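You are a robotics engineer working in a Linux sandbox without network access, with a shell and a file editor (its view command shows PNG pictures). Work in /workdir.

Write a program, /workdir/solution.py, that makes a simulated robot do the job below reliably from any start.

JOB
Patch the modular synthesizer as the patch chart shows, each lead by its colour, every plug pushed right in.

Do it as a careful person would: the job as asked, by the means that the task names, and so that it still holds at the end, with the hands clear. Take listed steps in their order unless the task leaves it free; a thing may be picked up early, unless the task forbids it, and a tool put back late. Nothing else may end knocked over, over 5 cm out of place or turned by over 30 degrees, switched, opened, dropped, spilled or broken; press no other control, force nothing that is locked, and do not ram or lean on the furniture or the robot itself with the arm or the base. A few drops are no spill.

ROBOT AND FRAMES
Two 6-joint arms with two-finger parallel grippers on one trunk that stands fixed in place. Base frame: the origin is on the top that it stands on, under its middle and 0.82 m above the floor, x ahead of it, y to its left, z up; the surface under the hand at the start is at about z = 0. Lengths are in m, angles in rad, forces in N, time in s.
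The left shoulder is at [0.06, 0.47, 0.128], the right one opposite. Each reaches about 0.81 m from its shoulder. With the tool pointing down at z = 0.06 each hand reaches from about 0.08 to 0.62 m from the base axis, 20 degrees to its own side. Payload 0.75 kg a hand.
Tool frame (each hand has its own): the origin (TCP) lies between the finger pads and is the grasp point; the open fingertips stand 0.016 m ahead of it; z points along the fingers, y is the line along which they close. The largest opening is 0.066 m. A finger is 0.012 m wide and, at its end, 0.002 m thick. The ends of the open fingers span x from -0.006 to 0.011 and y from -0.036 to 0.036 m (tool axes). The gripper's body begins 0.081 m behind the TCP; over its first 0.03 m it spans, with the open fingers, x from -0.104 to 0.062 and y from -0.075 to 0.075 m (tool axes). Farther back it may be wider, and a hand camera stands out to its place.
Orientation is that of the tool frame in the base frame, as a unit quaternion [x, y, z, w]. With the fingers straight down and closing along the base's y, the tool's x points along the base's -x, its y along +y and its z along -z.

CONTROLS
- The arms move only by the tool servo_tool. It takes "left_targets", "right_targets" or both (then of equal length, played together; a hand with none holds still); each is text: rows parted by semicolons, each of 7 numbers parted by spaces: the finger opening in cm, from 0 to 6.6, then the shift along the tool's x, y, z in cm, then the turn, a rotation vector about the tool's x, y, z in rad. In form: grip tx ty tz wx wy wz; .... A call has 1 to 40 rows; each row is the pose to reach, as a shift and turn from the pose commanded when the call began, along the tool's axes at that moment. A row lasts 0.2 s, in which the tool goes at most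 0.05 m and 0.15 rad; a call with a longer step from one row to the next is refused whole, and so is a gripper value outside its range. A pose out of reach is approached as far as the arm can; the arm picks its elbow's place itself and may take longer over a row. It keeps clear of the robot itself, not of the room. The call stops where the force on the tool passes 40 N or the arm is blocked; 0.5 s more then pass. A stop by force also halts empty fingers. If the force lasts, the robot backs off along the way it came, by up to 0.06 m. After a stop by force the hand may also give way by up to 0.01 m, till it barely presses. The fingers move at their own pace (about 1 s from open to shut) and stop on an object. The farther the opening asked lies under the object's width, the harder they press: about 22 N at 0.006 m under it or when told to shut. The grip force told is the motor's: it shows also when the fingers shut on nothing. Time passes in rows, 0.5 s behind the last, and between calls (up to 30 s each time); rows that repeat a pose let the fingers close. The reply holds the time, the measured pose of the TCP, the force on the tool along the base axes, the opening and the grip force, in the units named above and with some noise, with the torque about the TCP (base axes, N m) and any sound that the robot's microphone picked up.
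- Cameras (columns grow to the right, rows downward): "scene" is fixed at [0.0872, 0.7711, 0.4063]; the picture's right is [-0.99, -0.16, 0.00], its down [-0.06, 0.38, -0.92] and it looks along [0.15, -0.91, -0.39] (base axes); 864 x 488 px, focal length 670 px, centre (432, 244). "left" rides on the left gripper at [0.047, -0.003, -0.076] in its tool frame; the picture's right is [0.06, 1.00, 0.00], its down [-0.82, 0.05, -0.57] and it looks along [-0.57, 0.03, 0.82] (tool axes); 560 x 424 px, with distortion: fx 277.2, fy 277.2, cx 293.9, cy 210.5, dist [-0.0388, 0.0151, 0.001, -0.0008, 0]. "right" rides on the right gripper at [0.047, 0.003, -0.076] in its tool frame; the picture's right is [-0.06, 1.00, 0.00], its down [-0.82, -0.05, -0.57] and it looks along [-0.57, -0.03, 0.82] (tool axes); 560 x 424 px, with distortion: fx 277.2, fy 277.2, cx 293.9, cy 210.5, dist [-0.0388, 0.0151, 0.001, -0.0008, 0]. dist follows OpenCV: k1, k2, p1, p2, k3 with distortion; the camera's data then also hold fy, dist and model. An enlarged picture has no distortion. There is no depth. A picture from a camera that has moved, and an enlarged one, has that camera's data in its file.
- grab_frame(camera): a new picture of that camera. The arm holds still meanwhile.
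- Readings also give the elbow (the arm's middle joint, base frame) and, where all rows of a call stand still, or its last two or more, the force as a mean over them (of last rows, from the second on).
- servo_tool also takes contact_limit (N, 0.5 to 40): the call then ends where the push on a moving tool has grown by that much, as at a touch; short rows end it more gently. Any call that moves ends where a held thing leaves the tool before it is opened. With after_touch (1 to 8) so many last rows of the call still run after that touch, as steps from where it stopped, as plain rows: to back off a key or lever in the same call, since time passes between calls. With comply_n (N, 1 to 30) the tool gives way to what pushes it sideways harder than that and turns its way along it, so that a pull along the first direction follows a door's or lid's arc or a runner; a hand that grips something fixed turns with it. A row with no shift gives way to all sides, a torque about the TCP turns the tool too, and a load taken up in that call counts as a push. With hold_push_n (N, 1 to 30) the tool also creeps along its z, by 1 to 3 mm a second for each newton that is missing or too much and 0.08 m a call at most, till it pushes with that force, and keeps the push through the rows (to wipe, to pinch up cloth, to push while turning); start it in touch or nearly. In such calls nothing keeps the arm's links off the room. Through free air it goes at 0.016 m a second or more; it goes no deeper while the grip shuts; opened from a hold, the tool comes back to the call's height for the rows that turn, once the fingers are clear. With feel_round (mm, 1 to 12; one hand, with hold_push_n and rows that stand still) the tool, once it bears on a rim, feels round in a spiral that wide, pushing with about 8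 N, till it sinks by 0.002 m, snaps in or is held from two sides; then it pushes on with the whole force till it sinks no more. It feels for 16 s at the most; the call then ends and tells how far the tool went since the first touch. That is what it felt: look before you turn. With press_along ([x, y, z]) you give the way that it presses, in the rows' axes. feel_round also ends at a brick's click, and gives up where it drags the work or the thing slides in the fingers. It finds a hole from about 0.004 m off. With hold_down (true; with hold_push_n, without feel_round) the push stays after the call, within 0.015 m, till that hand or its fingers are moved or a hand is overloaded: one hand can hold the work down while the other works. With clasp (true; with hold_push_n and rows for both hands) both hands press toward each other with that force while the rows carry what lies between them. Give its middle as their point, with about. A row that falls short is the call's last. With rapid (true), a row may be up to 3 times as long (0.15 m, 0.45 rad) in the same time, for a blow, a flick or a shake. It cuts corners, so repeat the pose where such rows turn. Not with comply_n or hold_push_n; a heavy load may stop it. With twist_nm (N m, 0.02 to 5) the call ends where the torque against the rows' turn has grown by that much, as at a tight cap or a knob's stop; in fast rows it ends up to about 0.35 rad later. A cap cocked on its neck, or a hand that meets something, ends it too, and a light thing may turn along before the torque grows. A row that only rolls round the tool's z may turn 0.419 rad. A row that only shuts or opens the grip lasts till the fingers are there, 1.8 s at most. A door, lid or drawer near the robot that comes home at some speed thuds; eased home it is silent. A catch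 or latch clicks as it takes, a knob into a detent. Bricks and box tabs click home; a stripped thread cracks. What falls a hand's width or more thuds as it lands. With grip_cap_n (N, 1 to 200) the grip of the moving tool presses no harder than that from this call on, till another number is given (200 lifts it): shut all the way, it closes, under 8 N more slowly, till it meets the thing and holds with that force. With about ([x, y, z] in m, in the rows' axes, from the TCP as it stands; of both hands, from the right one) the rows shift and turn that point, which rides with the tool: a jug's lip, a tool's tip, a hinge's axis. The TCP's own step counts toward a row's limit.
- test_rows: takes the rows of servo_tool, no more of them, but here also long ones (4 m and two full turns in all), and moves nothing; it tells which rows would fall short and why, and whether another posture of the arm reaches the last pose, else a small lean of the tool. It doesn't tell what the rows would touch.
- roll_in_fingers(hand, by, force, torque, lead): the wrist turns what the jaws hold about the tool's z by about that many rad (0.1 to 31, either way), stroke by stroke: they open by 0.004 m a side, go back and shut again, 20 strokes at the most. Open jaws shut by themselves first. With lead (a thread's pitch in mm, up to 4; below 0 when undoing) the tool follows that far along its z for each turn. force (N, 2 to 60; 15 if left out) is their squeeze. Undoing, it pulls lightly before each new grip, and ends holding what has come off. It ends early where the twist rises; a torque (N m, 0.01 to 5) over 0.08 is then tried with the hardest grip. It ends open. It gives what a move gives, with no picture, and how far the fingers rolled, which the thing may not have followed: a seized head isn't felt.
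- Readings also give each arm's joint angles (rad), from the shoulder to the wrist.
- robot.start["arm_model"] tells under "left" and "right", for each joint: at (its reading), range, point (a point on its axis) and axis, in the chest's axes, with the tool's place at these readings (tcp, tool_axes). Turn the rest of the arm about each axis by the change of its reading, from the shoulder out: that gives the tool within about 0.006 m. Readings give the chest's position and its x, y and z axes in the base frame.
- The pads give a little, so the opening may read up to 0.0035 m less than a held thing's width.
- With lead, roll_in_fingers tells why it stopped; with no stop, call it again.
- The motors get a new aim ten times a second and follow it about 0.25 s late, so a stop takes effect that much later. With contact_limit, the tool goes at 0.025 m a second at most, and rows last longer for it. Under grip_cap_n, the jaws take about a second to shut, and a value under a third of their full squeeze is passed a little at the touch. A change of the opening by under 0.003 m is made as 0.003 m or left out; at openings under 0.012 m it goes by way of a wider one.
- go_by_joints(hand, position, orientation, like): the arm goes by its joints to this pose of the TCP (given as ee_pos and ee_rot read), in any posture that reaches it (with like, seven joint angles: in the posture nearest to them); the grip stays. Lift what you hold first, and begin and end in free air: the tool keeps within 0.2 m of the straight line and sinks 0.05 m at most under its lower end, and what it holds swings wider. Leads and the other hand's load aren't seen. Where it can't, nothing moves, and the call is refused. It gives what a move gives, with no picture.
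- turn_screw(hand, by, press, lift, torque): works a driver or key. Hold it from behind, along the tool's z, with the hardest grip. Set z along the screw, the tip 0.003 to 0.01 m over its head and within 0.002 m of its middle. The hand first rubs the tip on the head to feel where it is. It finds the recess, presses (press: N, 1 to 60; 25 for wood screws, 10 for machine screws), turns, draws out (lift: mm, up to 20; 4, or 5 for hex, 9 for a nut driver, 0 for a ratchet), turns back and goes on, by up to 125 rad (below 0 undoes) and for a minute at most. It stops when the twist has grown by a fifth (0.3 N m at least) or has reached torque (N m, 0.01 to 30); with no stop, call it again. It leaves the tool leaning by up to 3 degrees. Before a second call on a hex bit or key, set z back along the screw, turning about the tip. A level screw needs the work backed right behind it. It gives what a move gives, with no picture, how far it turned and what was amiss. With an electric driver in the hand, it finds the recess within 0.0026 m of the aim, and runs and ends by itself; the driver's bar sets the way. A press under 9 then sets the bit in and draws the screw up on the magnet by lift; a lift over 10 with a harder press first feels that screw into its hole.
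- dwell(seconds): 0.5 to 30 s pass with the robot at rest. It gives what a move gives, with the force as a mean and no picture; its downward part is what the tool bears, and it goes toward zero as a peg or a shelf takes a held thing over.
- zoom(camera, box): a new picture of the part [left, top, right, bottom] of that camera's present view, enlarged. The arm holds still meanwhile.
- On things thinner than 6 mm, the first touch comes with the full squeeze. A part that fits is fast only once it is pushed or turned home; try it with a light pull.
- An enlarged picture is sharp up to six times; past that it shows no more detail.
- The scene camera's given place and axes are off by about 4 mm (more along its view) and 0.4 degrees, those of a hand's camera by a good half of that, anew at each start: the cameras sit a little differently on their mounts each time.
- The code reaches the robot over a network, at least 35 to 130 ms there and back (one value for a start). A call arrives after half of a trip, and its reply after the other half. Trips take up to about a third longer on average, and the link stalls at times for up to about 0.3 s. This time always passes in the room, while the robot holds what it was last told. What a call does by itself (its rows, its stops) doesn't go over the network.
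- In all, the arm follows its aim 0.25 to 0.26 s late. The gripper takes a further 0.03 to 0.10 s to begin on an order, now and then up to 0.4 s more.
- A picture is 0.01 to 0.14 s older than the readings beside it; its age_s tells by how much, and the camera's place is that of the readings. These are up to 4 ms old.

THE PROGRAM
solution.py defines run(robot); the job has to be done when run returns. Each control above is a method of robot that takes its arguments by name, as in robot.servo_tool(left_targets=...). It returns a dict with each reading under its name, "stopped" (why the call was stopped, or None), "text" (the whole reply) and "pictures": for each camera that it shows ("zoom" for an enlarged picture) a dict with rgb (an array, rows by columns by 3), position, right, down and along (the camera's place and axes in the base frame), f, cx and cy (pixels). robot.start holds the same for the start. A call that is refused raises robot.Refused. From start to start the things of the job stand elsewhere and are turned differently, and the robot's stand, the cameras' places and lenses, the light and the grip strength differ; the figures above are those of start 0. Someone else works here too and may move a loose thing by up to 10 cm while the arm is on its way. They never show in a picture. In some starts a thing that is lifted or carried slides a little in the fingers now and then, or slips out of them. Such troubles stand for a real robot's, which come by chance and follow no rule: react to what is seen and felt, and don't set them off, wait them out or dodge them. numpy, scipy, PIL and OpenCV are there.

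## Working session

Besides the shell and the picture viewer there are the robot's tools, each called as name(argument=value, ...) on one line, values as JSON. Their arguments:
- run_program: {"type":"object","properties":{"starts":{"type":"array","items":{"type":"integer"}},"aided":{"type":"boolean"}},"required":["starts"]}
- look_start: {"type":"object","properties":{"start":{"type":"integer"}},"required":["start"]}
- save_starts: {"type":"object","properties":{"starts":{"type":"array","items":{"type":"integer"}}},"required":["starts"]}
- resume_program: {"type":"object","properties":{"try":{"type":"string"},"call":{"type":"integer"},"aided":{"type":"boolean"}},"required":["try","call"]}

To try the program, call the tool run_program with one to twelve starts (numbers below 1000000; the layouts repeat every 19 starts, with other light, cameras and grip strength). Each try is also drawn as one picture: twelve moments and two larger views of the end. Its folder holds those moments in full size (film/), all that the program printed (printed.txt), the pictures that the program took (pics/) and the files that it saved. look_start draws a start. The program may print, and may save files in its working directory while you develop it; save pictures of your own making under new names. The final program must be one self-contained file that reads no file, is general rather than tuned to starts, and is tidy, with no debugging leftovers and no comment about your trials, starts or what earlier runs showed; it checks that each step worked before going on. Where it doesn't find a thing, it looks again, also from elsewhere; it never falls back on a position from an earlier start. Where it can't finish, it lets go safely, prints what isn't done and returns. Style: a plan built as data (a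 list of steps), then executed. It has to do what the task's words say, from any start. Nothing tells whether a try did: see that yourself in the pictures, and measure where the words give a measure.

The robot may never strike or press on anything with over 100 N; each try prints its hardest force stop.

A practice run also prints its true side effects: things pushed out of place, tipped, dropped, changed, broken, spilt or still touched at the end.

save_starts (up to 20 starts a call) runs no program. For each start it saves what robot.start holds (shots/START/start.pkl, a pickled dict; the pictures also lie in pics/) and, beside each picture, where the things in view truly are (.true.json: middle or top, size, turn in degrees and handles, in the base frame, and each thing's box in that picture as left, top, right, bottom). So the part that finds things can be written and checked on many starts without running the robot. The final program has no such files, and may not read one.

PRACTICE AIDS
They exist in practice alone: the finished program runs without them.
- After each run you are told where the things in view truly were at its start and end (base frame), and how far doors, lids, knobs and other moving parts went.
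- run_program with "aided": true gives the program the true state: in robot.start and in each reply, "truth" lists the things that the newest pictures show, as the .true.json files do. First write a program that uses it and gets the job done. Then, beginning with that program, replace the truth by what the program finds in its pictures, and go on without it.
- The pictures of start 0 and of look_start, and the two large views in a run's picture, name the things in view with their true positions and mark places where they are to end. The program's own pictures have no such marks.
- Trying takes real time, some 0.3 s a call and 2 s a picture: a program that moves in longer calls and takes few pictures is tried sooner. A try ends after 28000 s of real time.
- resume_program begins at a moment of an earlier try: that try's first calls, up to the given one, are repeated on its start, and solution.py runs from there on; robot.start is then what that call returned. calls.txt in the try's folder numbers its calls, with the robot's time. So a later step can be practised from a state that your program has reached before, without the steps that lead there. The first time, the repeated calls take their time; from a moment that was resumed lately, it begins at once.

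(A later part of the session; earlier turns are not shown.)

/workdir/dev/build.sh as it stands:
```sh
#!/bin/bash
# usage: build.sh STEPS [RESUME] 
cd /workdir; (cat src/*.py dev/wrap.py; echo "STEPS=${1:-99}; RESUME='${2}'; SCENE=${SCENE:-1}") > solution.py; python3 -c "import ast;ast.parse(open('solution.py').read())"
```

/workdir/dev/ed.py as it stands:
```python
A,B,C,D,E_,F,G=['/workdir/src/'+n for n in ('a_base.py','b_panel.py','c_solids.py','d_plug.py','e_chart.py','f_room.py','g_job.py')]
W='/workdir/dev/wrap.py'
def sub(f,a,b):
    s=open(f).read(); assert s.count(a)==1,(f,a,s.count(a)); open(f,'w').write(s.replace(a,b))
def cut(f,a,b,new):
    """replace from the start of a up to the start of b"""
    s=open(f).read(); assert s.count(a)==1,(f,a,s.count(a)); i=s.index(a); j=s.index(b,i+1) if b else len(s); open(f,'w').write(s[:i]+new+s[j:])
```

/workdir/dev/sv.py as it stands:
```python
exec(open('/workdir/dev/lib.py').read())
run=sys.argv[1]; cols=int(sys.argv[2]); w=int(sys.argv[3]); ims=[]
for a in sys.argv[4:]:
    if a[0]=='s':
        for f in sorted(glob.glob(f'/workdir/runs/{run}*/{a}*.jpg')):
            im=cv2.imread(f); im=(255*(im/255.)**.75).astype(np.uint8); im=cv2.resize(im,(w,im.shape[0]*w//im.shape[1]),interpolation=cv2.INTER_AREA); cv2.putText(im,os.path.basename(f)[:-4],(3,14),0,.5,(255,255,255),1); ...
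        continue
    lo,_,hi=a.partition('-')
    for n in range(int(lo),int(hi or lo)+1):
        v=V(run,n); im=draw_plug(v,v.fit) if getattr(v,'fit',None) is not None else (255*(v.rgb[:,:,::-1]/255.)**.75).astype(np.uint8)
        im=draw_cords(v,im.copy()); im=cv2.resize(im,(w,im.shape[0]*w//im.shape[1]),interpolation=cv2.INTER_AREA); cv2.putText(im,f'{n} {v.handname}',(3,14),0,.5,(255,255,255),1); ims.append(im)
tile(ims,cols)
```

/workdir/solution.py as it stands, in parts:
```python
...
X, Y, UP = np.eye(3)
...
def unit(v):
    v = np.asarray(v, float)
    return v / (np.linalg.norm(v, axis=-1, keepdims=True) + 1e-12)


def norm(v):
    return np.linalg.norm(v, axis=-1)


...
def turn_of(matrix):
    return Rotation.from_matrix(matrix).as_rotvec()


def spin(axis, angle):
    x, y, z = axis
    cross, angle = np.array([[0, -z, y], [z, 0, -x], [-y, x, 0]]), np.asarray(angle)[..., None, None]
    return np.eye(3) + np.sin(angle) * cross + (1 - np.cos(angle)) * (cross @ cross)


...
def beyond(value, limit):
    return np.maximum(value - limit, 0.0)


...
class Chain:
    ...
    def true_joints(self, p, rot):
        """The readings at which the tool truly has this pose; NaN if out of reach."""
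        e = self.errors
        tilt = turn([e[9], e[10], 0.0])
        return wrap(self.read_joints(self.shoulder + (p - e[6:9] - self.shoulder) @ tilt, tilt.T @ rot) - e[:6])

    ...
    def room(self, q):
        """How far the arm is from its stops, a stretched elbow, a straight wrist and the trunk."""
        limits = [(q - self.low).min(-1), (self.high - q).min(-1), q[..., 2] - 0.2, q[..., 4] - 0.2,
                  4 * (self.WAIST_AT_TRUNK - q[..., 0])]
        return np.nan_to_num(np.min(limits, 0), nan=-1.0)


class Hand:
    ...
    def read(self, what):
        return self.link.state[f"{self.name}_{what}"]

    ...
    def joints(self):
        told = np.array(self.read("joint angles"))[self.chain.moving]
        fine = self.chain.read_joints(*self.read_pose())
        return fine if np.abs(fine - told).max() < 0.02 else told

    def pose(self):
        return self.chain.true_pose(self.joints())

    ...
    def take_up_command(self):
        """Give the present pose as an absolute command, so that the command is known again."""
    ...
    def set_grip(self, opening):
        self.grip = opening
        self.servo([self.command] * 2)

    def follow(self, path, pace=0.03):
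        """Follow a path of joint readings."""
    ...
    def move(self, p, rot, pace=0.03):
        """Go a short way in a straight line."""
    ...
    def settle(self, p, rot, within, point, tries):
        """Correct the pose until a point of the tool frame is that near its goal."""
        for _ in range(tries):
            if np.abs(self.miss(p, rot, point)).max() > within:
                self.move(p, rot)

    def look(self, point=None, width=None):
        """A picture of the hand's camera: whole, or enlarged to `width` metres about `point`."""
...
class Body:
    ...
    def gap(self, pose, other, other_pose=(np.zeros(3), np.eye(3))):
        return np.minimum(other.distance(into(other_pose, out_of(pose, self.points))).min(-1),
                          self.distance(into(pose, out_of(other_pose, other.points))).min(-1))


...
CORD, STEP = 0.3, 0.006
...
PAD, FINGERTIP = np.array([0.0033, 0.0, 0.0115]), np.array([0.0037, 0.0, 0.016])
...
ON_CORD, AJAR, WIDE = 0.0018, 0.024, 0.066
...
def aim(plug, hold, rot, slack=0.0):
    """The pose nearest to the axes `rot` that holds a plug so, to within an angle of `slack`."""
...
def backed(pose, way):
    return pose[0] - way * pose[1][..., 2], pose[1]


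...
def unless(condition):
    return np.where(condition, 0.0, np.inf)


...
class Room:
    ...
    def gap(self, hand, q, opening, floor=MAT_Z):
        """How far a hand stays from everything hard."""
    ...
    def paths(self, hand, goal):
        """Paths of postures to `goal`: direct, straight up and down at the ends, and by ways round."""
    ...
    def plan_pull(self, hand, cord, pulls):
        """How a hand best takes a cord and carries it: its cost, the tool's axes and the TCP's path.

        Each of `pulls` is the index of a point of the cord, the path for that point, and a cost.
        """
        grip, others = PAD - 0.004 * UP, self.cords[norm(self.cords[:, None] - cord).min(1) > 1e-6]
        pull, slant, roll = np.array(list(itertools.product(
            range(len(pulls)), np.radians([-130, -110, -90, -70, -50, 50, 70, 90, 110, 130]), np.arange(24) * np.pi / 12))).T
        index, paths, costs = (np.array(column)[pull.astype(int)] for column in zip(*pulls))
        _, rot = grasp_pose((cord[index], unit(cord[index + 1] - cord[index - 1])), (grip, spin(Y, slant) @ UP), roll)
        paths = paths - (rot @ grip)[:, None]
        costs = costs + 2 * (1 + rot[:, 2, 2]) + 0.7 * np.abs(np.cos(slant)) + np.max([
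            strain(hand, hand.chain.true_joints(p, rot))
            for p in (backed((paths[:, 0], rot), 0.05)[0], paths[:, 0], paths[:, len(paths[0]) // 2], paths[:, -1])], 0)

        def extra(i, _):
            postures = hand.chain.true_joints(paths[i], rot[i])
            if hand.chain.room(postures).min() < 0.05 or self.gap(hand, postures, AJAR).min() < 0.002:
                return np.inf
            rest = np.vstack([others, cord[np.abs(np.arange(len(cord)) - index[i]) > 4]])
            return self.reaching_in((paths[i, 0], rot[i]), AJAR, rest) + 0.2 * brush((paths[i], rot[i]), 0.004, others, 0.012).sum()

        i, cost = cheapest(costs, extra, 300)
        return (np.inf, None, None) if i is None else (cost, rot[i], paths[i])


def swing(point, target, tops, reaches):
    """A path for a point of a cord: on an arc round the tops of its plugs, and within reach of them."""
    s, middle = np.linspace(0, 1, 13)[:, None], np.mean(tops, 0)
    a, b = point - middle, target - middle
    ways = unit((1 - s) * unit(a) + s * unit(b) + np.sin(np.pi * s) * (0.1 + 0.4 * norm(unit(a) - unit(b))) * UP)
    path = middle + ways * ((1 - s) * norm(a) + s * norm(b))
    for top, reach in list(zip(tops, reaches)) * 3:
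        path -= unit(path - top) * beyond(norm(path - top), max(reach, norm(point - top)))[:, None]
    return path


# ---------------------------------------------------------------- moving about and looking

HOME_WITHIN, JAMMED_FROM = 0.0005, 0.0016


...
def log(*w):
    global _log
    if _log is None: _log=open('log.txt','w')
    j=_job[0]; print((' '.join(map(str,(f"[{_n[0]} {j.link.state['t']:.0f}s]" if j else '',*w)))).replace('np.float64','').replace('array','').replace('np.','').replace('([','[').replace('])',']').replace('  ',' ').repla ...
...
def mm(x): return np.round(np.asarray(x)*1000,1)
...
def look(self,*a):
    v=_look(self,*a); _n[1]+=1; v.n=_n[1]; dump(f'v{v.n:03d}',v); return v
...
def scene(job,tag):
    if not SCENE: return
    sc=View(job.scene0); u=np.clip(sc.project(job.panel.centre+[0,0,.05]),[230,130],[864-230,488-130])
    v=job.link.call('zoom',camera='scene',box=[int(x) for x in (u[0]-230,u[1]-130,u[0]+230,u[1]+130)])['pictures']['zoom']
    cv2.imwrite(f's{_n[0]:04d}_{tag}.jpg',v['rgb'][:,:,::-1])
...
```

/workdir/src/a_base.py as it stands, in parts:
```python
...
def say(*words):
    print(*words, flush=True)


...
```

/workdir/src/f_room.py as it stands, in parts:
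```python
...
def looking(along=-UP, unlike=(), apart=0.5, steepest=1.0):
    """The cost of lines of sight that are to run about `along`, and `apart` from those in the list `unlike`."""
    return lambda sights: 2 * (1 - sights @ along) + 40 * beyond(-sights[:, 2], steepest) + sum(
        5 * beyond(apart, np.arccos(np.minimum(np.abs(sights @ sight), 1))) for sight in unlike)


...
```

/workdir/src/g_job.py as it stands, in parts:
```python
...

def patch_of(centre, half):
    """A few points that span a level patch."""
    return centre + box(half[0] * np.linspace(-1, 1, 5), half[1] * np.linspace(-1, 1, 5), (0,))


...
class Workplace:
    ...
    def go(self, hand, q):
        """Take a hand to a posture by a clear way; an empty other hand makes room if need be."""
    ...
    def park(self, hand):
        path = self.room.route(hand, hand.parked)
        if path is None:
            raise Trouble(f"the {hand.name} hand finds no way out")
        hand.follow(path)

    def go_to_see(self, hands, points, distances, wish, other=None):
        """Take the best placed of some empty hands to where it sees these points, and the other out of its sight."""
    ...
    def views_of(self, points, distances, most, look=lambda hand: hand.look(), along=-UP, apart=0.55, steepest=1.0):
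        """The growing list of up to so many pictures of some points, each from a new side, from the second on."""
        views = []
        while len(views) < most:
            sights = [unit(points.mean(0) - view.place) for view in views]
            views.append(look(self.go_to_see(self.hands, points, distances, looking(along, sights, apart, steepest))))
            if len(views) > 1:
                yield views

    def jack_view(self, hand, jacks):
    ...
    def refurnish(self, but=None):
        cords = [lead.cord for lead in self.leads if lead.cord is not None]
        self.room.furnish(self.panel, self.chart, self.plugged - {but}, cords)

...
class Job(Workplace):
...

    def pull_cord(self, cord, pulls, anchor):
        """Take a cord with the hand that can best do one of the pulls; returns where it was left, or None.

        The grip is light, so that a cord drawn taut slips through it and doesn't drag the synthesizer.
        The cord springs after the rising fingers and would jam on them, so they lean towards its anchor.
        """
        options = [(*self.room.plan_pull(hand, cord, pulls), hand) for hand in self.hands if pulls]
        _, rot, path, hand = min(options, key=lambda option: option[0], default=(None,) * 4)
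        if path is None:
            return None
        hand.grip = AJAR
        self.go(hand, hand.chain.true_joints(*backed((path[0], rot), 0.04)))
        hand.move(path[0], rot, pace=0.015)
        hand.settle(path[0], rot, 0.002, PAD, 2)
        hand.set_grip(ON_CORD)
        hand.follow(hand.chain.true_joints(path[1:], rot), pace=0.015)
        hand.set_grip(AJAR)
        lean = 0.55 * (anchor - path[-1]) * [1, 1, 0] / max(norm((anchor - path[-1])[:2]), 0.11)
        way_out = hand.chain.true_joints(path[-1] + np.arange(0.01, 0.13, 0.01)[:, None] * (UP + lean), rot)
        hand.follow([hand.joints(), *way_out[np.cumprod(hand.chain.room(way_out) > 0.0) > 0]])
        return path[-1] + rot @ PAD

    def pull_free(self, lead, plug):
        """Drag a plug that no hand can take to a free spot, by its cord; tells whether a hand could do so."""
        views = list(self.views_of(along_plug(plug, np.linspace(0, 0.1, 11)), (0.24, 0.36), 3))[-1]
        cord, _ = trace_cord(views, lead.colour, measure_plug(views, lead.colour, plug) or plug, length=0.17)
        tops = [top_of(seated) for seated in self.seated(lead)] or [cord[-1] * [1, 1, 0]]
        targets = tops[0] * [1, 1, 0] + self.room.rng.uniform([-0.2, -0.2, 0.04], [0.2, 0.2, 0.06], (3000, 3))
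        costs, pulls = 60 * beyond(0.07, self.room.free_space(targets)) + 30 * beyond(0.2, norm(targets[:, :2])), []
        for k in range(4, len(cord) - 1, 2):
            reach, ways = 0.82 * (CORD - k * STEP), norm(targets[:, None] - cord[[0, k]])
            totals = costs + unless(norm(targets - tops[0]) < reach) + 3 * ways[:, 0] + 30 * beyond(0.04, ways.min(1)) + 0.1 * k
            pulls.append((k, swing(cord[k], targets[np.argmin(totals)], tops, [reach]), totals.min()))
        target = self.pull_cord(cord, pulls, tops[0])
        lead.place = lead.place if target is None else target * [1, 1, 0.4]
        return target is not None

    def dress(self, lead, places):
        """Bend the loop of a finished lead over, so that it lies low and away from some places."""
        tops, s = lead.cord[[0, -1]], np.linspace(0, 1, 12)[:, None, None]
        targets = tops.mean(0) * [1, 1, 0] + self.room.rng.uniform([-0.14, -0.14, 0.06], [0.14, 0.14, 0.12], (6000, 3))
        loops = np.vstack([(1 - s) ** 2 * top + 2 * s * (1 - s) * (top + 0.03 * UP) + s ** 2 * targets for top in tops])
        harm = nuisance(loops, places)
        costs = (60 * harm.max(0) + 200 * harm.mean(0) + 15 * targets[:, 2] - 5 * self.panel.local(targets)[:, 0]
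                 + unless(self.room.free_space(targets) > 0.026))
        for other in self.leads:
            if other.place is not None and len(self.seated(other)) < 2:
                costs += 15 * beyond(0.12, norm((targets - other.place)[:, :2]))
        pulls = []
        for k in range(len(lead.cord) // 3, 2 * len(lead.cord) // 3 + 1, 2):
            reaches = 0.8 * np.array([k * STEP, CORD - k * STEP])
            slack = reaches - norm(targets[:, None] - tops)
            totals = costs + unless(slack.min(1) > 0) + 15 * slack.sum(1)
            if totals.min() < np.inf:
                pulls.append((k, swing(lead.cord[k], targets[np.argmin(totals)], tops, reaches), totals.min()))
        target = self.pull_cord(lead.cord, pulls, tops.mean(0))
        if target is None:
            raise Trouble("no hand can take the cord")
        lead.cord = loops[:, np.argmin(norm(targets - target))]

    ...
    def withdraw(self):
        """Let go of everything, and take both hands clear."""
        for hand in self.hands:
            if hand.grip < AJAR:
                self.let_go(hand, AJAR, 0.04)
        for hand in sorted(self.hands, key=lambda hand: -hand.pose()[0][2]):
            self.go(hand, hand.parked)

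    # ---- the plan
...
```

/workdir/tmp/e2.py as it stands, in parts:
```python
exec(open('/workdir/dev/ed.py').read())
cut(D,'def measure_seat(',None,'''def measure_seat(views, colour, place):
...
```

View /workdir/tmp/m.png

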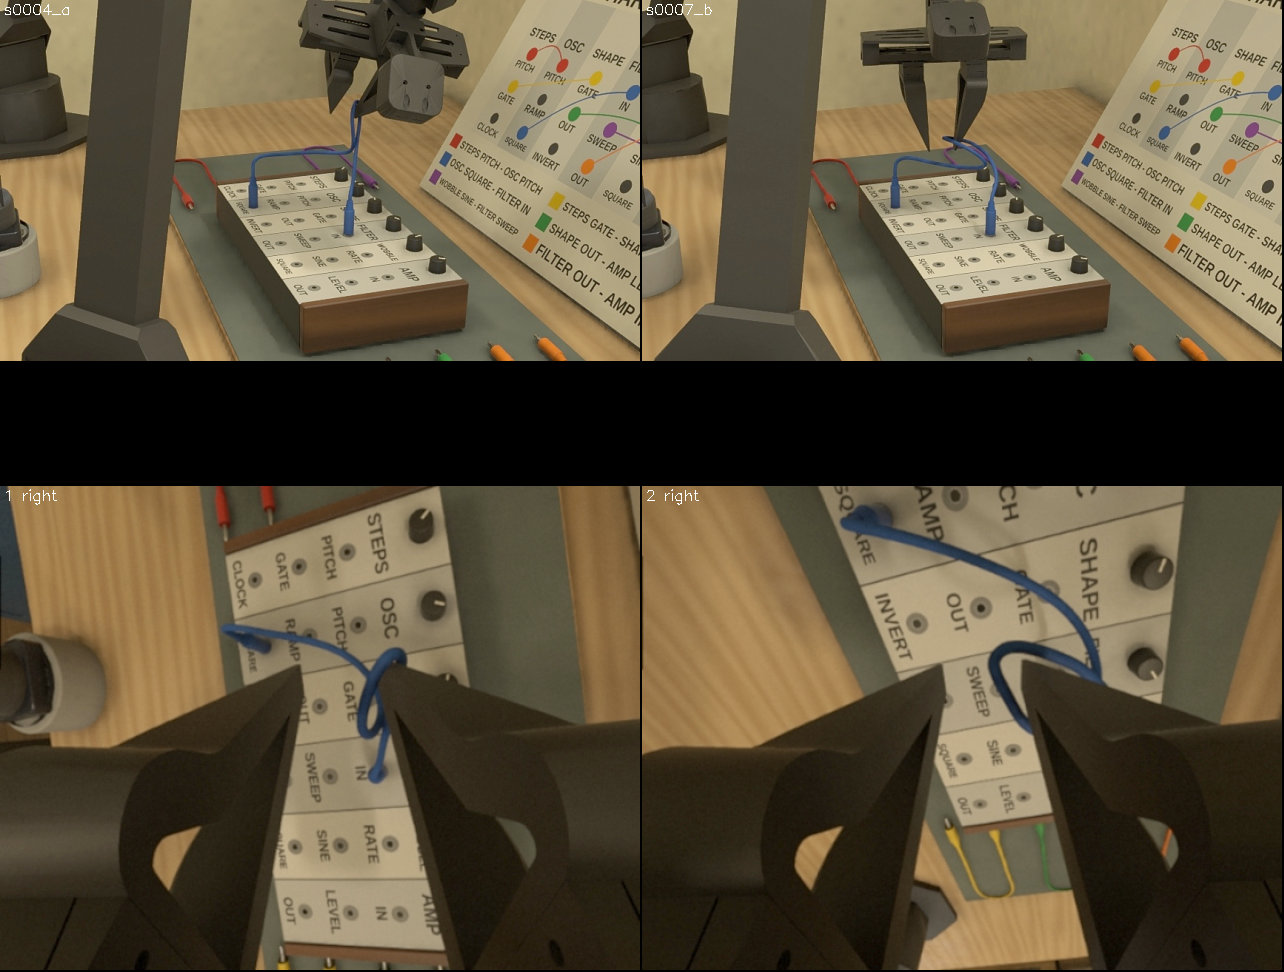

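```bash
cd /workdir && python3 - <<'EOF'
exec(open('/workdir/dev/ed.py').read())
cut(G,'    def pull_cord(self','    def pull_free(self','''    def pull_cord(self, cord, pulls, anchor):
        """Take a cord with the hand that can best do one of the pulls; returns where it was left, or None.

        The grip is light, so that a cord drawn taut slips through it and doesn't drag the synthesizer.
        """
        options = [(*self.room.plan_pull(hand, cord, pulls), hand) for hand in self.hands if pulls]
        _, rot, path, hand = min(options, key=lambda option: option[0], default=(None,) * 4)
        if path is None:
            return None
        self.park(hand.other)
        hand.grip = AJAR
        self.go(hand, hand.chain.true_joints(*backed((path[0], rot), 0.04)))
        hand.move(path[0], rot, pace=0.015)
        hand.settle(path[0], rot, 0.002, PAD, 2)
        hand.set_grip(ON_CORD)
        hand.follow(hand.chain.true_joints(path[1:], rot), pace=0.015)
        hand.set_grip(AJAR)
        hand.follow([hand.joints(), *self.room.plan_parting(hand, (path[-1], rot), anchor)])
        return path[-1] + rot @ PAD

''')
sub(F,'''        return (np.inf, None, None) if i is None else (cost, rot[i], paths[i])
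''','''        return (np.inf, None, None) if i is None else (cost, rot[i], paths[i])

    def plan_parting(self, hand, pose, anchor):
        """The postures by which open fingers rise from a cord.

        The cord springs after them, so they go towards its anchor and turn to point at it: a loop then slips off.
        """
        (p, rot), rises, ways = pose, np.linspace(0.01, 0.13, 13), []
        lean = 0.55 * (anchor - p) * [1, 1, 0] / max(norm((anchor - p)[:2]), 0.11)
        twist = turn_of(aim((p, unit(0.7 * lean - UP)), (PAD, UP), rot)[1] @ rot.T)
        for share in (1.0, 0.5, 0.0):
            turns = spin(unit(twist), share * norm(twist) * np.interp(rises, (0.02, 0.08), (0, 1)))
            q = hand.chain.true_joints(p + rot @ PAD + rises[:, None] * (UP + lean) - turns @ rot @ PAD, turns @ rot)
            clear = hand.chain.room(q) > 0.0
            clear[clear] = self.gap(hand, q[clear], AJAR) > 0.0
            ways.append(q[np.cumprod(clear) > 0])
        return max(ways, key=len)
''')
sub(G,'''        pulls = []
        for k in range(len(lead.cord) // 3, 2 * len(lead.cord) // 3 + 1, 2):
            reaches = 0.8 * np.array([k * STEP, CORD - k * STEP])
            slack = reaches - norm(targets[:, None] - tops)
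            totals = costs + unless(slack.min(1) > 0) + 15 * slack.sum(1)
''','''        pulls, crossings = [], cdist(lead.cord, lead.cord) < 0.012
        for k in range(len(lead.cord) // 4, 3 * len(lead.cord) // 4 + 1, 2):
            reaches = 0.8 * np.array([k * STEP, CORD - k * STEP])
            slack = reaches - norm(targets[:, None] - tops)
            totals = (costs + unless(slack.min(1) > 0) + 15 * slack.sum(1) + 6 * crossings[:k - 5, k + 6:].any()
                      + 40 * beyond(abs(k * STEP - CORD / 2), CORD / 6))
''')
EOF
grep -n "def park" -A6 src/g_job.py; dev/build.sh 99 /workdir/runs/029_start8/state00.pkl && cat >> solution.py <<'EOF'

def experiment(job):
    _n[:] = [0, 0]
    hand = job.hands[1]; lead = [l for l in job.leads if l.name == 'blue'][0]
    job.plugged = {(1, 2), (3, 0)}; job.refurnish()
    hand.grip = AJAR; job.hands[0].take_up_command(); hand.take_up_command()
    job.park(job.hands[0])
    log(mm(hand.pose()[0]), np.round(hand.pose()[1], 2).tolist(), hand.read('contact_force'))
    hand.look(); scene(job, 'a')
    anchor = np.array([0.3025, -0.0745, 0.088])
    path = job.room.plan_parting(hand, hand.pose(), anchor); log(len(path))
    for part in (path[:5], path[5:9], path[9:]):
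        hand.follow([hand.joints(), *part])
        log(mm(hand.pose()[0]), np.round(hand.pose()[1][:,2], 2).tolist(), hand.read('contact_force'))
        hand.look(); scene(job, 'b')
EOF
```

```text
62:    def park(self, hand):
63-        path = self.room.route(hand, hand.parked)
64-        if path is None:
65-            raise Trouble(f"the {hand.name} hand finds no way out")
66-        hand.follow(path)
67-
68-    def go_to_see(self, hands, points, distances, wish, other=None):
```

resume_program(try="runs/030_start8", call=487)

```text
start 8: the program ran to its end; ended at 795 s after 14 calls; force stops 0; side effects: none; picture: runs/032_start8/film.png
truly, at the start (base frame, m): red patch lead middle [0.253, 0.202, 0.01]; red plug middle [0.228, 0.109, 0.013], turned 91.0 degrees; yellow patch lead middle [0.236, -0.394, 0.01]; yellow plug middle [0.217, -0.3, 0.013], turned 108.0 degrees; yellow plug middle [0.261, -0.301, 0.013], turned 128.0 degrees; blue patch lead middle [0.345, 0.199, 0.01]; blue plug middle [0.32, 0.106, 0.013], turned 148.0 degrees; blue plug middle [0.364, 0.105, 0.013], turned 43.0 degrees; green patch lead middle [0.328, -0.397, 0.01]; green plug middle [0.309, -0.303, 0.013], turned 91.0 degrees; green plug middle [0.353, -0.304, 0.013], turned 101.0 degrees; purple patch lead middle [0.437, 0.197, 0.01]; purple plug middle [0.412, 0.104, 0.013], turned 95.0 degrees; purple plug middle [0.456, 0.102, 0.013], turned 136.0 degrees; orange patch lead middle [0.42, -0.4, 0.01]; orange plug middle [0.401, -0.305, 0.013], turned 106.0 degrees
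truly, at the end (base frame, m): red patch lead middle [0.253, 0.202, 0.01]; red plug middle [0.228, 0.109, 0.013], turned 84.0 degrees; red plug middle [0.272, 0.108, 0.013], turned 99.0 degrees; yellow patch lead middle [0.236, -0.394, 0.01]; yellow plug middle [0.217, -0.3, 0.013], turned 36.0 degrees; yellow plug middle [0.261, -0.301, 0.013], turned 45.0 degrees; blue patch lead middle [0.265, -0.094, 0.072]; blue plug middle [0.269, -0.025, 0.069], turned 149.0 degrees; blue plug middle [0.192, -0.063, 0.007], turned 170.0 degrees; green patch lead middle [0.328, -0.397, 0.01]; green plug middle [0.309, -0.302, 0.013], turned 30.0 degrees; green plug middle [0.353, -0.304, 0.013], turned 31.0 degrees; purple patch lead middle [0.437, 0.197, 0.01]; purple plug middle [0.412, 0.104, 0.013], turned 50.0 degrees; purple plug middle [0.456, 0.102, 0.013], turned 131.0 degrees; orange patch lead middle [0.42, -0.4, 0.01]
```

```bash
cd /workdir && cut -c1-320 runs/032_start8/log.txt; python3 dev/sv.py 032_start8 4 480 s0 1-4
```

```text
[3 789s] [404.9 -75.  90. ] [[0.18,0.98,-0.12],[0.78,-0.07,0.62],[0.59,-0.21,-0.78]] [-3.8,-2.6,-0.9]
[5 789s] 13
[6 791s] [381.5 -71.6 135.6] [-0.25,0.31,-0.92] [-5.8,-5.6,-2.6]
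[9 793s] [361.8 -67.7 187.5] [-0.33,0.01,-0.94] [-8.5,-9.1,-4.5]
[12 795s] [342.1 -68.2 218.6] [-0.35,-0.01,-0.94] [-7.1,-8.8,-4.6]
```

View /workdir/tmp/m.png

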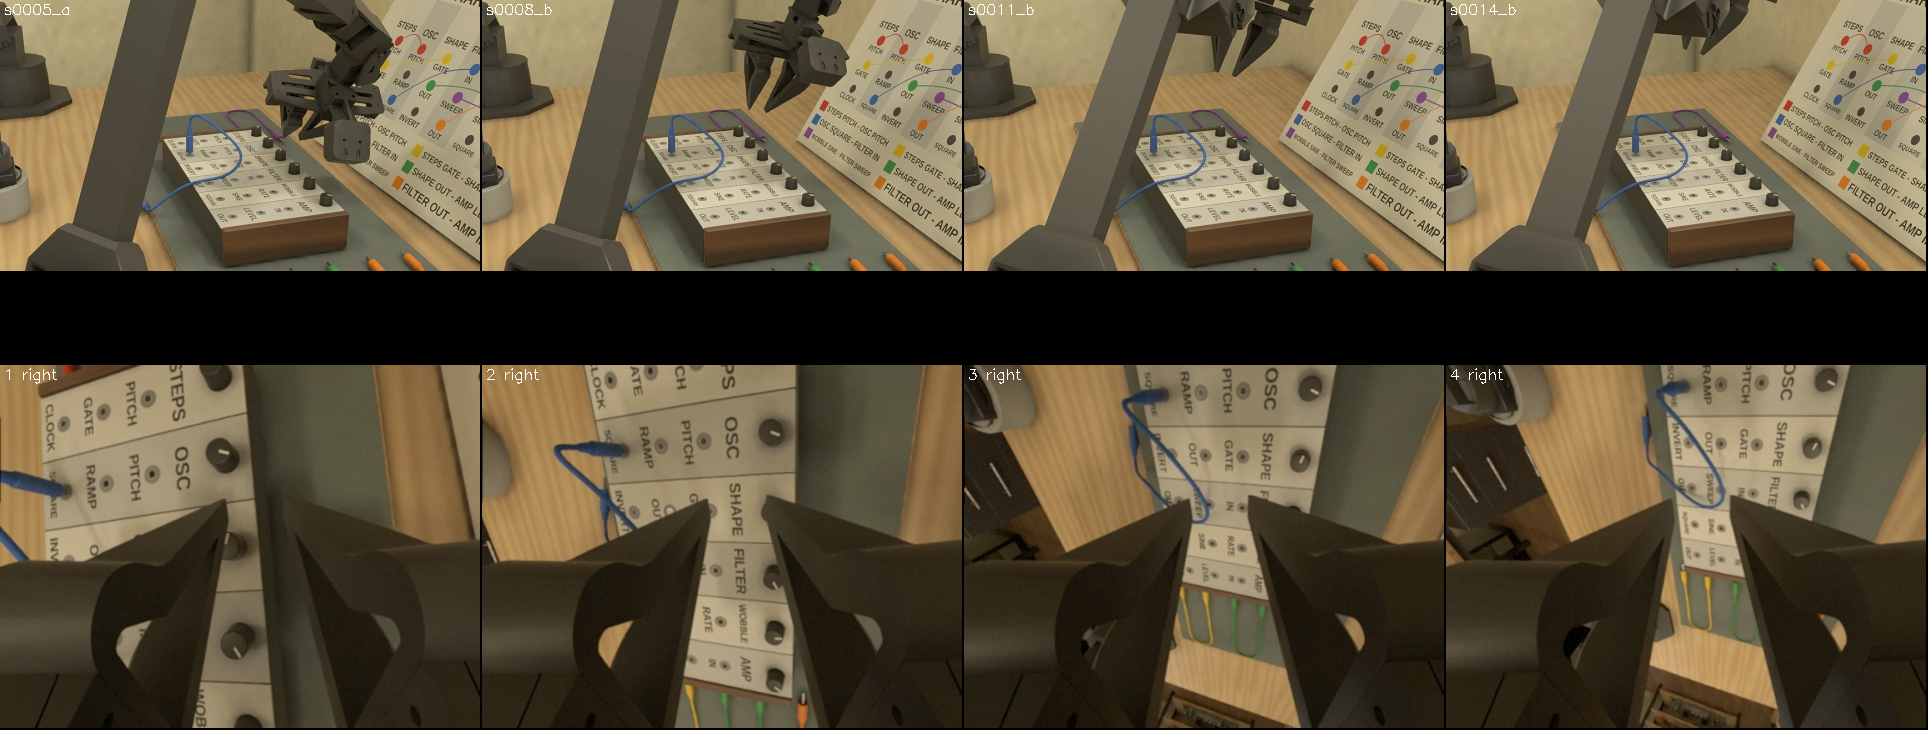

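```bash
cd /workdir && dev/build.sh 99 /workdir/runs/029_start8/state00.pkl && cat >> solution.py <<'EOF'

def experiment(job):
    _n[:] = [0, 0]
    hand = job.hands[1]; lead = [l for l in job.leads if l.name == 'blue'][0]
    job.plugged = {(1, 2), (3, 0)}; job.refurnish()
    hand.grip = AJAR; job.hands[0].take_up_command(); hand.take_up_command()
    job.park(job.hands[0])
    scene(job, 'a0')
    hand.move(np.array([.405,-.075,.095]), hand.pose()[1], pace=0.015)
    log(mm(hand.pose()[0]), np.round(hand.pose()[1], 2).tolist(), hand.read('contact_force'))
    hand.look(); scene(job, 'a')
    anchor = np.array([0.3025, -0.0745, 0.088])
    path = job.room.plan_parting(hand, hand.pose(), anchor); log(len(path))
    for part in (path[:5], path[5:9], path[9:]):
        hand.follow([hand.joints(), *part])
        log(mm(hand.pose()[0]), np.round(hand.pose()[1][:,2], 2).tolist(), hand.read('contact_force'))
        hand.look(); scene(job, 'b')
EOF
```

```text
(no output)
```

resume_program(try="runs/030_start8", call=488)

```text
start 8: the program ran to its end; ended at 801 s after 16 calls; force stops 0; side effects: none; picture: runs/033_start8/film.png
truly, at the start (base frame, m): red patch lead middle [0.253, 0.202, 0.01]; red plug middle [0.228, 0.109, 0.013], turned 91.0 degrees; yellow patch lead middle [0.236, -0.394, 0.01]; yellow plug middle [0.217, -0.3, 0.013], turned 108.0 degrees; yellow plug middle [0.261, -0.301, 0.013], turned 128.0 degrees; blue patch lead middle [0.345, 0.199, 0.01]; blue plug middle [0.32, 0.106, 0.013], turned 148.0 degrees; blue plug middle [0.364, 0.105, 0.013], turned 43.0 degrees; green patch lead middle [0.328, -0.397, 0.01]; green plug middle [0.309, -0.303, 0.013], turned 91.0 degrees; green plug middle [0.353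, -0.304, 0.013], turned 101.0 degrees; purple patch lead middle [0.437, 0.197, 0.01]; purple plug middle [0.412, 0.104, 0.013], turned 95.0 degrees; purple plug middle [0.456, 0.102, 0.013], turned 136.0 degrees; orange patch lead middle [0.42, -0.4, 0.01]; orange plug middle [0.401, -0.305, 0.013], turned 106.0 degrees
truly, at the end (base frame, m): red patch lead middle [0.253, 0.202, 0.01]; red plug middle [0.228, 0.109, 0.013], turned 77.0 degrees; red plug middle [0.272, 0.108, 0.013], turned 67.0 degrees; yellow patch lead middle [0.236, -0.394, 0.01]; yellow plug middle [0.217, -0.3, 0.013], turned 147.0 degrees; yellow plug middle [0.261, -0.301, 0.013], turned 153.0 degrees; blue patch lead middle [0.336, -0.068, 0.114]; blue plug middle [0.269, -0.025, 0.064], turned 132.0 degrees; blue plug middle [0.337, -0.122, 0.065], turned -36.0 degrees; green patch lead middle [0.328, -0.397, 0.01]; green plug middle [0.309, -0.303, 0.013], turned 138.0 degrees; green plug middle [0.353, -0.304, 0.013], turned 136.0 degrees; purple patch lead middle [0.437, 0.197, 0.01]; purple plug middle [0.412, 0.104, 0.013], turned 52.0 degrees; purple plug middle [0.456, 0.102, 0.013], turned 131.0 degrees; orange patch lead middle [0.42, -0.4, 0.01]
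```

```bash
cd /workdir; cut -c1-320 runs/033_start8/log.txt; python3 dev/sv.py 033_start8 5 400 s0 1-4
```

```text
[5 794s] [396.7 -73.  87.6] [[0.22,0.96,-0.17],[0.84,-0.1,0.53],[0.49,-0.26,-0.83]] [-16.9,-10.1,3.3]
[7 794s] 13
[8 796s] [377.2 -70.7 137.9] [-0.24,0.27,-0.93] [-6.8,-6.0,-2.7]
[11 798s] [357.1 -69. 183.9] [-0.31,0.0,-0.95] [-6.7,-8.4,-4.7]
[14 800s] [338.2 -67.2 216.2] [-0.32,-0.01,-0.95] [-4.7,-6.8,-5.6]
```

View /workdir/tmp/m.png

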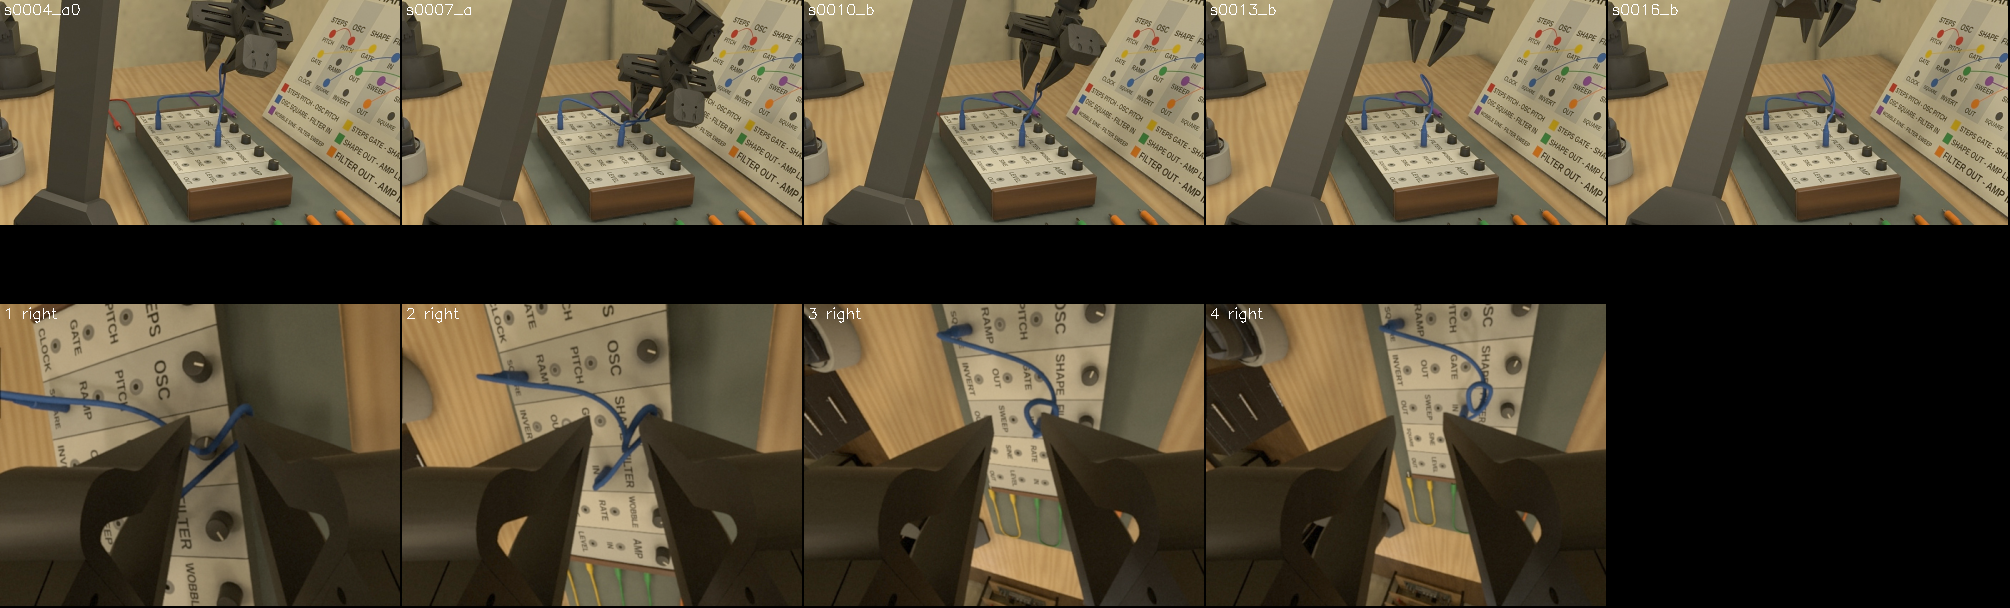

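```bash
cd /workdir && python3 - <<'EOF'
exec(open('/workdir/dev/ed.py').read())
sub(G,'''        views = []
        while len(views) < most:
            sights = [unit(points.mean(0) - view.place) for view in views]
            views.append(look(self.go_to_see(self.hands, points, distances, looking(along, sights, apart, steepest))))
            if len(views) > 1:
                yield views
''','''        views = []
        while len(views) < most:
            wish = looking(along, [unit(points.mean(0) - view.place) for view in views], apart, steepest)
            views.append(look(persist(self.go_to_see, self.hands, points, distances, wish)))
            if len(views) > 1:
                yield views
''')
sub(G,'''def patch_of(centre, half):''','''def persist(action, *arguments):
    """Do something, with up to three tries."""
    for _ in range(2):
        try:
            return action(*arguments)
        except Trouble as trouble:
            say(f"{trouble}; trying again")
    return action(*arguments)


def patch_of(centre, half):''')
sub(G,'''            self.go(hand, hand.parked)
''','''            persist(self.go, hand, hand.parked)
''')
EOF
rm -rf src_033; cp -r src src_033; SCENE=1 dev/build.sh
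```

```text
(no output)
```

run_program(starts=[15,16,17,18])

```text
start 15: the program ran to its end; ended at 3091 s after 1714 calls; force stops 0; side effects: none; picture: runs/034_start15/film.png
truly, at the start (base frame, m): red patch lead middle [0.187, 0.272, 0.01]; red plug middle [0.171, 0.177, 0.013], turned 98.0 degrees; red plug middle [0.215, 0.179, 0.013], turned 58.0 degrees; yellow patch lead middle [0.225, -0.324, 0.01]; yellow plug middle [0.197, -0.232, 0.013], turned 112.0 degrees; yellow plug middle [0.241, -0.229, 0.013], turned 134.0 degrees; blue patch lead middle [0.279, 0.278, 0.01]; blue plug middle [0.263, 0.183, 0.013], turned 152.0 degrees; blue plug middle [0.306, 0.185, 0.013], turned 50.0 degrees; green patch lead middle [0.317, -0.318, 0.01]; green plug middle [0.289, -0.226, 0.013], turned 99.0 degrees; green plug middle [0.333, -0.223, 0.013], turned 105.0 degrees; purple patch lead middle [0.37, 0.283, 0.01]; purple plug middle [0.354, 0.188, 0.013], turned 99.0 degrees; purple plug middle [0.398, 0.191, 0.013], turned 142.0 degrees; orange patch lead middle [0.408, -0.312, 0.01]
truly, at the end (base frame, m): red patch lead middle [0.323, 0.094, 0.138]; red plug middle [0.292, 0.052, 0.064], turned 149.0 degrees; red plug middle [0.289, 0.1, 0.064], turned 7.0 degrees; yellow patch lead middle [0.256, 0.016, 0.104]; yellow plug middle [0.255, 0.098, 0.064], turned 105.0 degrees; yellow plug middle [0.295, 0.004, 0.064], turned -122.0 degrees; blue patch lead middle [0.295, 0.019, 0.101]; blue plug middle [0.298, -0.044, 0.064], turned 20.0 degrees; blue plug middle [0.224, 0.048, 0.064], turned 97.0 degrees; green patch lead middle [0.279, -0.048, 0.097]; green plug middle [0.271, -0.142, 0.064], turned 39.0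 degrees; green plug middle [0.261, 0.002, 0.064], turned -44.0 degrees; purple patch lead middle [0.3, -0.103, 0.086]; purple plug middle [0.268, -0.094, 0.064], turned -139.0 degrees; purple plug middle [0.265, -0.046, 0.064], turned 137.0 degrees; orange patch lead middle [0.305, -0.072, 0.097]
yellow lead, jack (2, 0): servo_tool was refused: row 1 steps farther than a row can; nothing moved; trying again
yellow lead, jack (2, 0): servo_tool was refused: row 1 steps farther than a row can; nothing moved; trying again
yellow lead, jack (2, 0): servo_tool was refused: row 1 steps farther than a row can; nothing moved; trying again
yellow lead, jack (2, 0): servo_tool was refused: row 1 steps farther than a row can; nothing moved; trying again
yellow lead, jack (2, 0): servo_tool was refused: row 1 steps farther than a row can; nothing moved; trying again
yellow lead, jack (2, 0): servo_tool was refused: row 1 steps farther than a row can; nothing moved; trying again
yellow lead, jack (2, 0): servo_tool was refused: row 1 steps farther than a row can; nothing moved; trying again
yellow lead, jack (2, 0): servo_tool was refused: row 1 steps farther than a row can; nothing moved; trying again
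yellow lead, jack (2, 0): servo_tool was refused: row 1 steps farther than a row can; nothing moved; trying again
plug_in did not work out: servo_tool was refused: row 1 steps farther than a row can; nothing moved
servo_tool was refused: row 1 steps farther than a row can; nothing moved; trying again
purple lead, jack (4, 1): the purple plug is not where it was seen; trying again
undone []

start 16: the program ran to its end; ended at 4083 s after 2425 calls; force stops 0; side effects: none; picture: runs/034_start16/film.png
truly, at the start (base frame, m): red patch lead middle [0.211, 0.235, 0.01]; red plug middle [0.189, 0.141, 0.013], turned 94.0 degrees; red plug middle [0.233, 0.141, 0.013], turned 54.0 degrees; yellow patch lead middle [0.216, -0.362, 0.01]; yellow plug middle [0.193, -0.268, 0.013], turned 108.0 degrees; yellow plug middle [0.237, -0.268, 0.013], turned 131.0 degrees; blue patch lead middle [0.302, 0.235, 0.01]; blue plug middle [0.281, 0.142, 0.013], turned 149.0 degrees; blue plug middle [0.325, 0.142, 0.013], turned 47.0 degrees; green patch lead middle [0.308, -0.361, 0.01]; green plug middle [0.285, -0.268, 0.013], turned 94.0 degrees; green plug middle [0.329, -0.267, 0.013], turned 102.0 degrees; purple patch lead middle [0.394, 0.236, 0.01]; purple plug middle [0.373, 0.142, 0.013], turned 100.0 degrees; purple plug middle [0.417, 0.143, 0.013], turned 139.0 degrees; orange patch lead middle [0.4, -0.36, 0.01]
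truly, at the end (base frame, m): red patch lead middle [0.353, 0.047, 0.108]; red plug middle [0.299, 0.021, 0.064], turned 67.0 degrees; red plug middle [0.3, 0.069, 0.064], turned -131.0 degrees; yellow patch lead middle [0.279, 0.06, 0.092]; yellow plug middle [0.266, 0.07, 0.064], turned -44.0 degrees; yellow plug middle [0.298, -0.027, 0.064], turned 22.0 degrees; blue patch lead middle [0.243, -0.043, 0.106]; blue plug middle [0.298, -0.075, 0.064], turned -142.0 degrees; blue plug middle [0.231, 0.022, 0.064], turned -31.0 degrees; green patch lead middle [0.286, -0.091, 0.106]; green plug middle [0.264, -0.026, 0.064], turned 110.0 degrees; green plug middle [0.262, -0.17, 0.064], turned 89.0 degrees; purple patch lead middle [0.287, -0.065, 0.083]; purple plug middle [0.264, -0.074, 0.064], turned -119.0 degrees; purple plug middle [0.263, -0.122, 0.064], turned 20.0 degrees; orange patch lead middle [0.308, -0.116, 0.097]
read_chart did not work out: the chart can't be read
read_chart did not work out: the chart can't be read
yellow lead, jack (2, 0): the yellow plug is not seen to be home in jack (2, 0); trying again
purple lead, jack (3, 1): the right hand doesn't get to the plug; trying again
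purple lead, jack (3, 1): the purple plug jams in jack (3, 1); trying again
orange lead, jack (3, 2): the orange plug jams in jack (3, 2); trying again
orange lead, jack (3, 2): servo_tool was refused: row 1 steps farther than a row can; nothing moved; trying again
blue lead, jack (3, 0): jack (3, 0) has no plug in it; trying again
blue lead, jack (3, 0): the left hand was stopped: stopped in row 16 (left hand): the arm was blocked; the commanded pose is now the measured one; trying again
undone []

start 17: the program ran to its end; ended at 2468 s after 1410 calls; force stops 0; side effects: none; picture: runs/034_start17/film.png
truly, at the start (base frame, m): red patch lead middle [0.264, 0.244, 0.01]; red plug middle [0.239, 0.151, 0.013], turned 94.0 degrees; red plug middle [0.282, 0.15, 0.013], turned 52.0 degrees; yellow patch lead middle [0.243, -0.352, 0.01]; yellow plug middle [0.224, -0.257, 0.013], turned 106.0 degrees; yellow plug middle [0.268, -0.259, 0.013], turned 126.0 degrees; blue patch lead middle [0.356, 0.241, 0.01]; blue plug middle [0.331, 0.148, 0.013], turned 146.0 degrees; blue plug middle [0.374, 0.146, 0.013], turned 46.0 degrees; green patch lead middle [0.334, -0.355, 0.01]; green plug middle [0.316, -0.261, 0.013], turned 92.0 degrees; green plug middle [0.36, -0.262, 0.013], turned 98.0 degrees; purple patch lead middle [0.448, 0.238, 0.01]; purple plug middle [0.422, 0.145, 0.013], turned 97.0 degrees; purple plug middle [0.466, 0.143, 0.013], turned 138.0 degrees; orange patch lead middle [0.426, -0.359, 0.01]
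truly, at the end (base frame, m): red patch lead middle [0.389, 0.049, 0.104]; red plug middle [0.347, 0.015, 0.064], turned 51.0 degrees; red plug middle [0.349, 0.063, 0.064], turned -43.0 degrees; yellow patch lead middle [0.379, 0.015, 0.103]; yellow plug middle [0.315, 0.064, 0.064], turned -3.0 degrees; yellow plug middle [0.345, -0.033, 0.064], turned -5.0 degrees; blue patch lead middle [0.349, -0.006, 0.105]; blue plug middle [0.279, 0.017, 0.064], turned 135.0 degrees; blue plug middle [0.344, -0.081, 0.064], turned -62.0 degrees; green patch lead middle [0.335, -0.103, 0.124]; green plug middle [0.311, -0.032, 0.064], turned -69.0 degrees; green plug middle [0.306, -0.176, 0.064], turned 41.0 degrees; purple patch lead middle [0.36, -0.093, 0.121]; purple plug middle [0.308, -0.128, 0.064], turned -53.0 degrees; purple plug middle [0.31, -0.08, 0.064], turned -51.0 degrees; orange patch lead middle [0.313, -0.153, 0.089]
undone []

start 18: the program ran to its end; ended at 2539 s after 1588 calls; force stops 0; side effects: none; picture: runs/034_start18/film.png
truly, at the start (base frame, m): red patch lead middle [0.249, 0.258, 0.01]; red plug middle [0.23, 0.163, 0.013], turned 98.0 degrees; red plug middle [0.273, 0.165, 0.013], turned 57.0 degrees; yellow patch lead middle [0.266, -0.339, 0.01]; yellow plug middle [0.241, -0.245, 0.013], turned 109.0 degrees; yellow plug middle [0.285, -0.244, 0.013], turned 131.0 degrees; blue patch lead middle [0.341, 0.26, 0.01]; blue plug middle [0.321, 0.166, 0.013], turned 151.0 degrees; blue plug middle [0.365, 0.167, 0.013], turned 47.0 degrees; green patch lead middle [0.357, -0.336, 0.01]; green plug middle [0.333, -0.243, 0.013], turned 98.0 degrees; green plug middle [0.377, -0.242, 0.013], turned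 102.0 degrees; purple patch lead middle [0.433, 0.263, 0.01]; purple plug middle [0.413, 0.169, 0.013], turned 99.0 degrees; purple plug middle [0.457, 0.17, 0.013], turned 141.0 degrees; orange patch lead middle [0.45, -0.333, 0.01]
truly, at the end (base frame, m): red patch lead middle [0.336, 0.105, 0.086]; red plug middle [0.347, 0.034, 0.064], turned 162.0 degrees; red plug middle [0.345, 0.082, 0.064], turned -115.0 degrees; yellow patch lead middle [0.382, 0.034, 0.091]; yellow plug middle [0.311, 0.081, 0.064], turned 39.0 degrees; yellow plug middle [0.348, -0.014, 0.064], turned -1.0 degrees; blue patch lead middle [0.341, 0.015, 0.124]; blue plug middle [0.349, -0.062, 0.064], turned -111.0 degrees; blue plug middle [0.279, 0.032, 0.064], turned -49.0 degrees; green patch lead middle [0.315, -0.087, 0.137]; green plug middle [0.314, -0.015, 0.064], turned 0.0 degrees; green plug middle [0.318, -0.159, 0.064], turned -90.0 degrees; purple patch lead middle [0.362, -0.092, 0.096]; purple plug middle [0.315, -0.063, 0.064], turned -132.0 degrees; purple plug middle [0.317, -0.111, 0.064], turned 86.0 degrees; orange patch lead middle [0.361, -0.097, 0.11]
yellow lead, jack (0, 1): servo_tool was refused: row 1 steps farther than a row can; nothing moved; trying again
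blue lead: the right hand was stopped: stopped in row 2 (right hand): the held thing left the tool; the commanded pose is now the measured one
undone []
```

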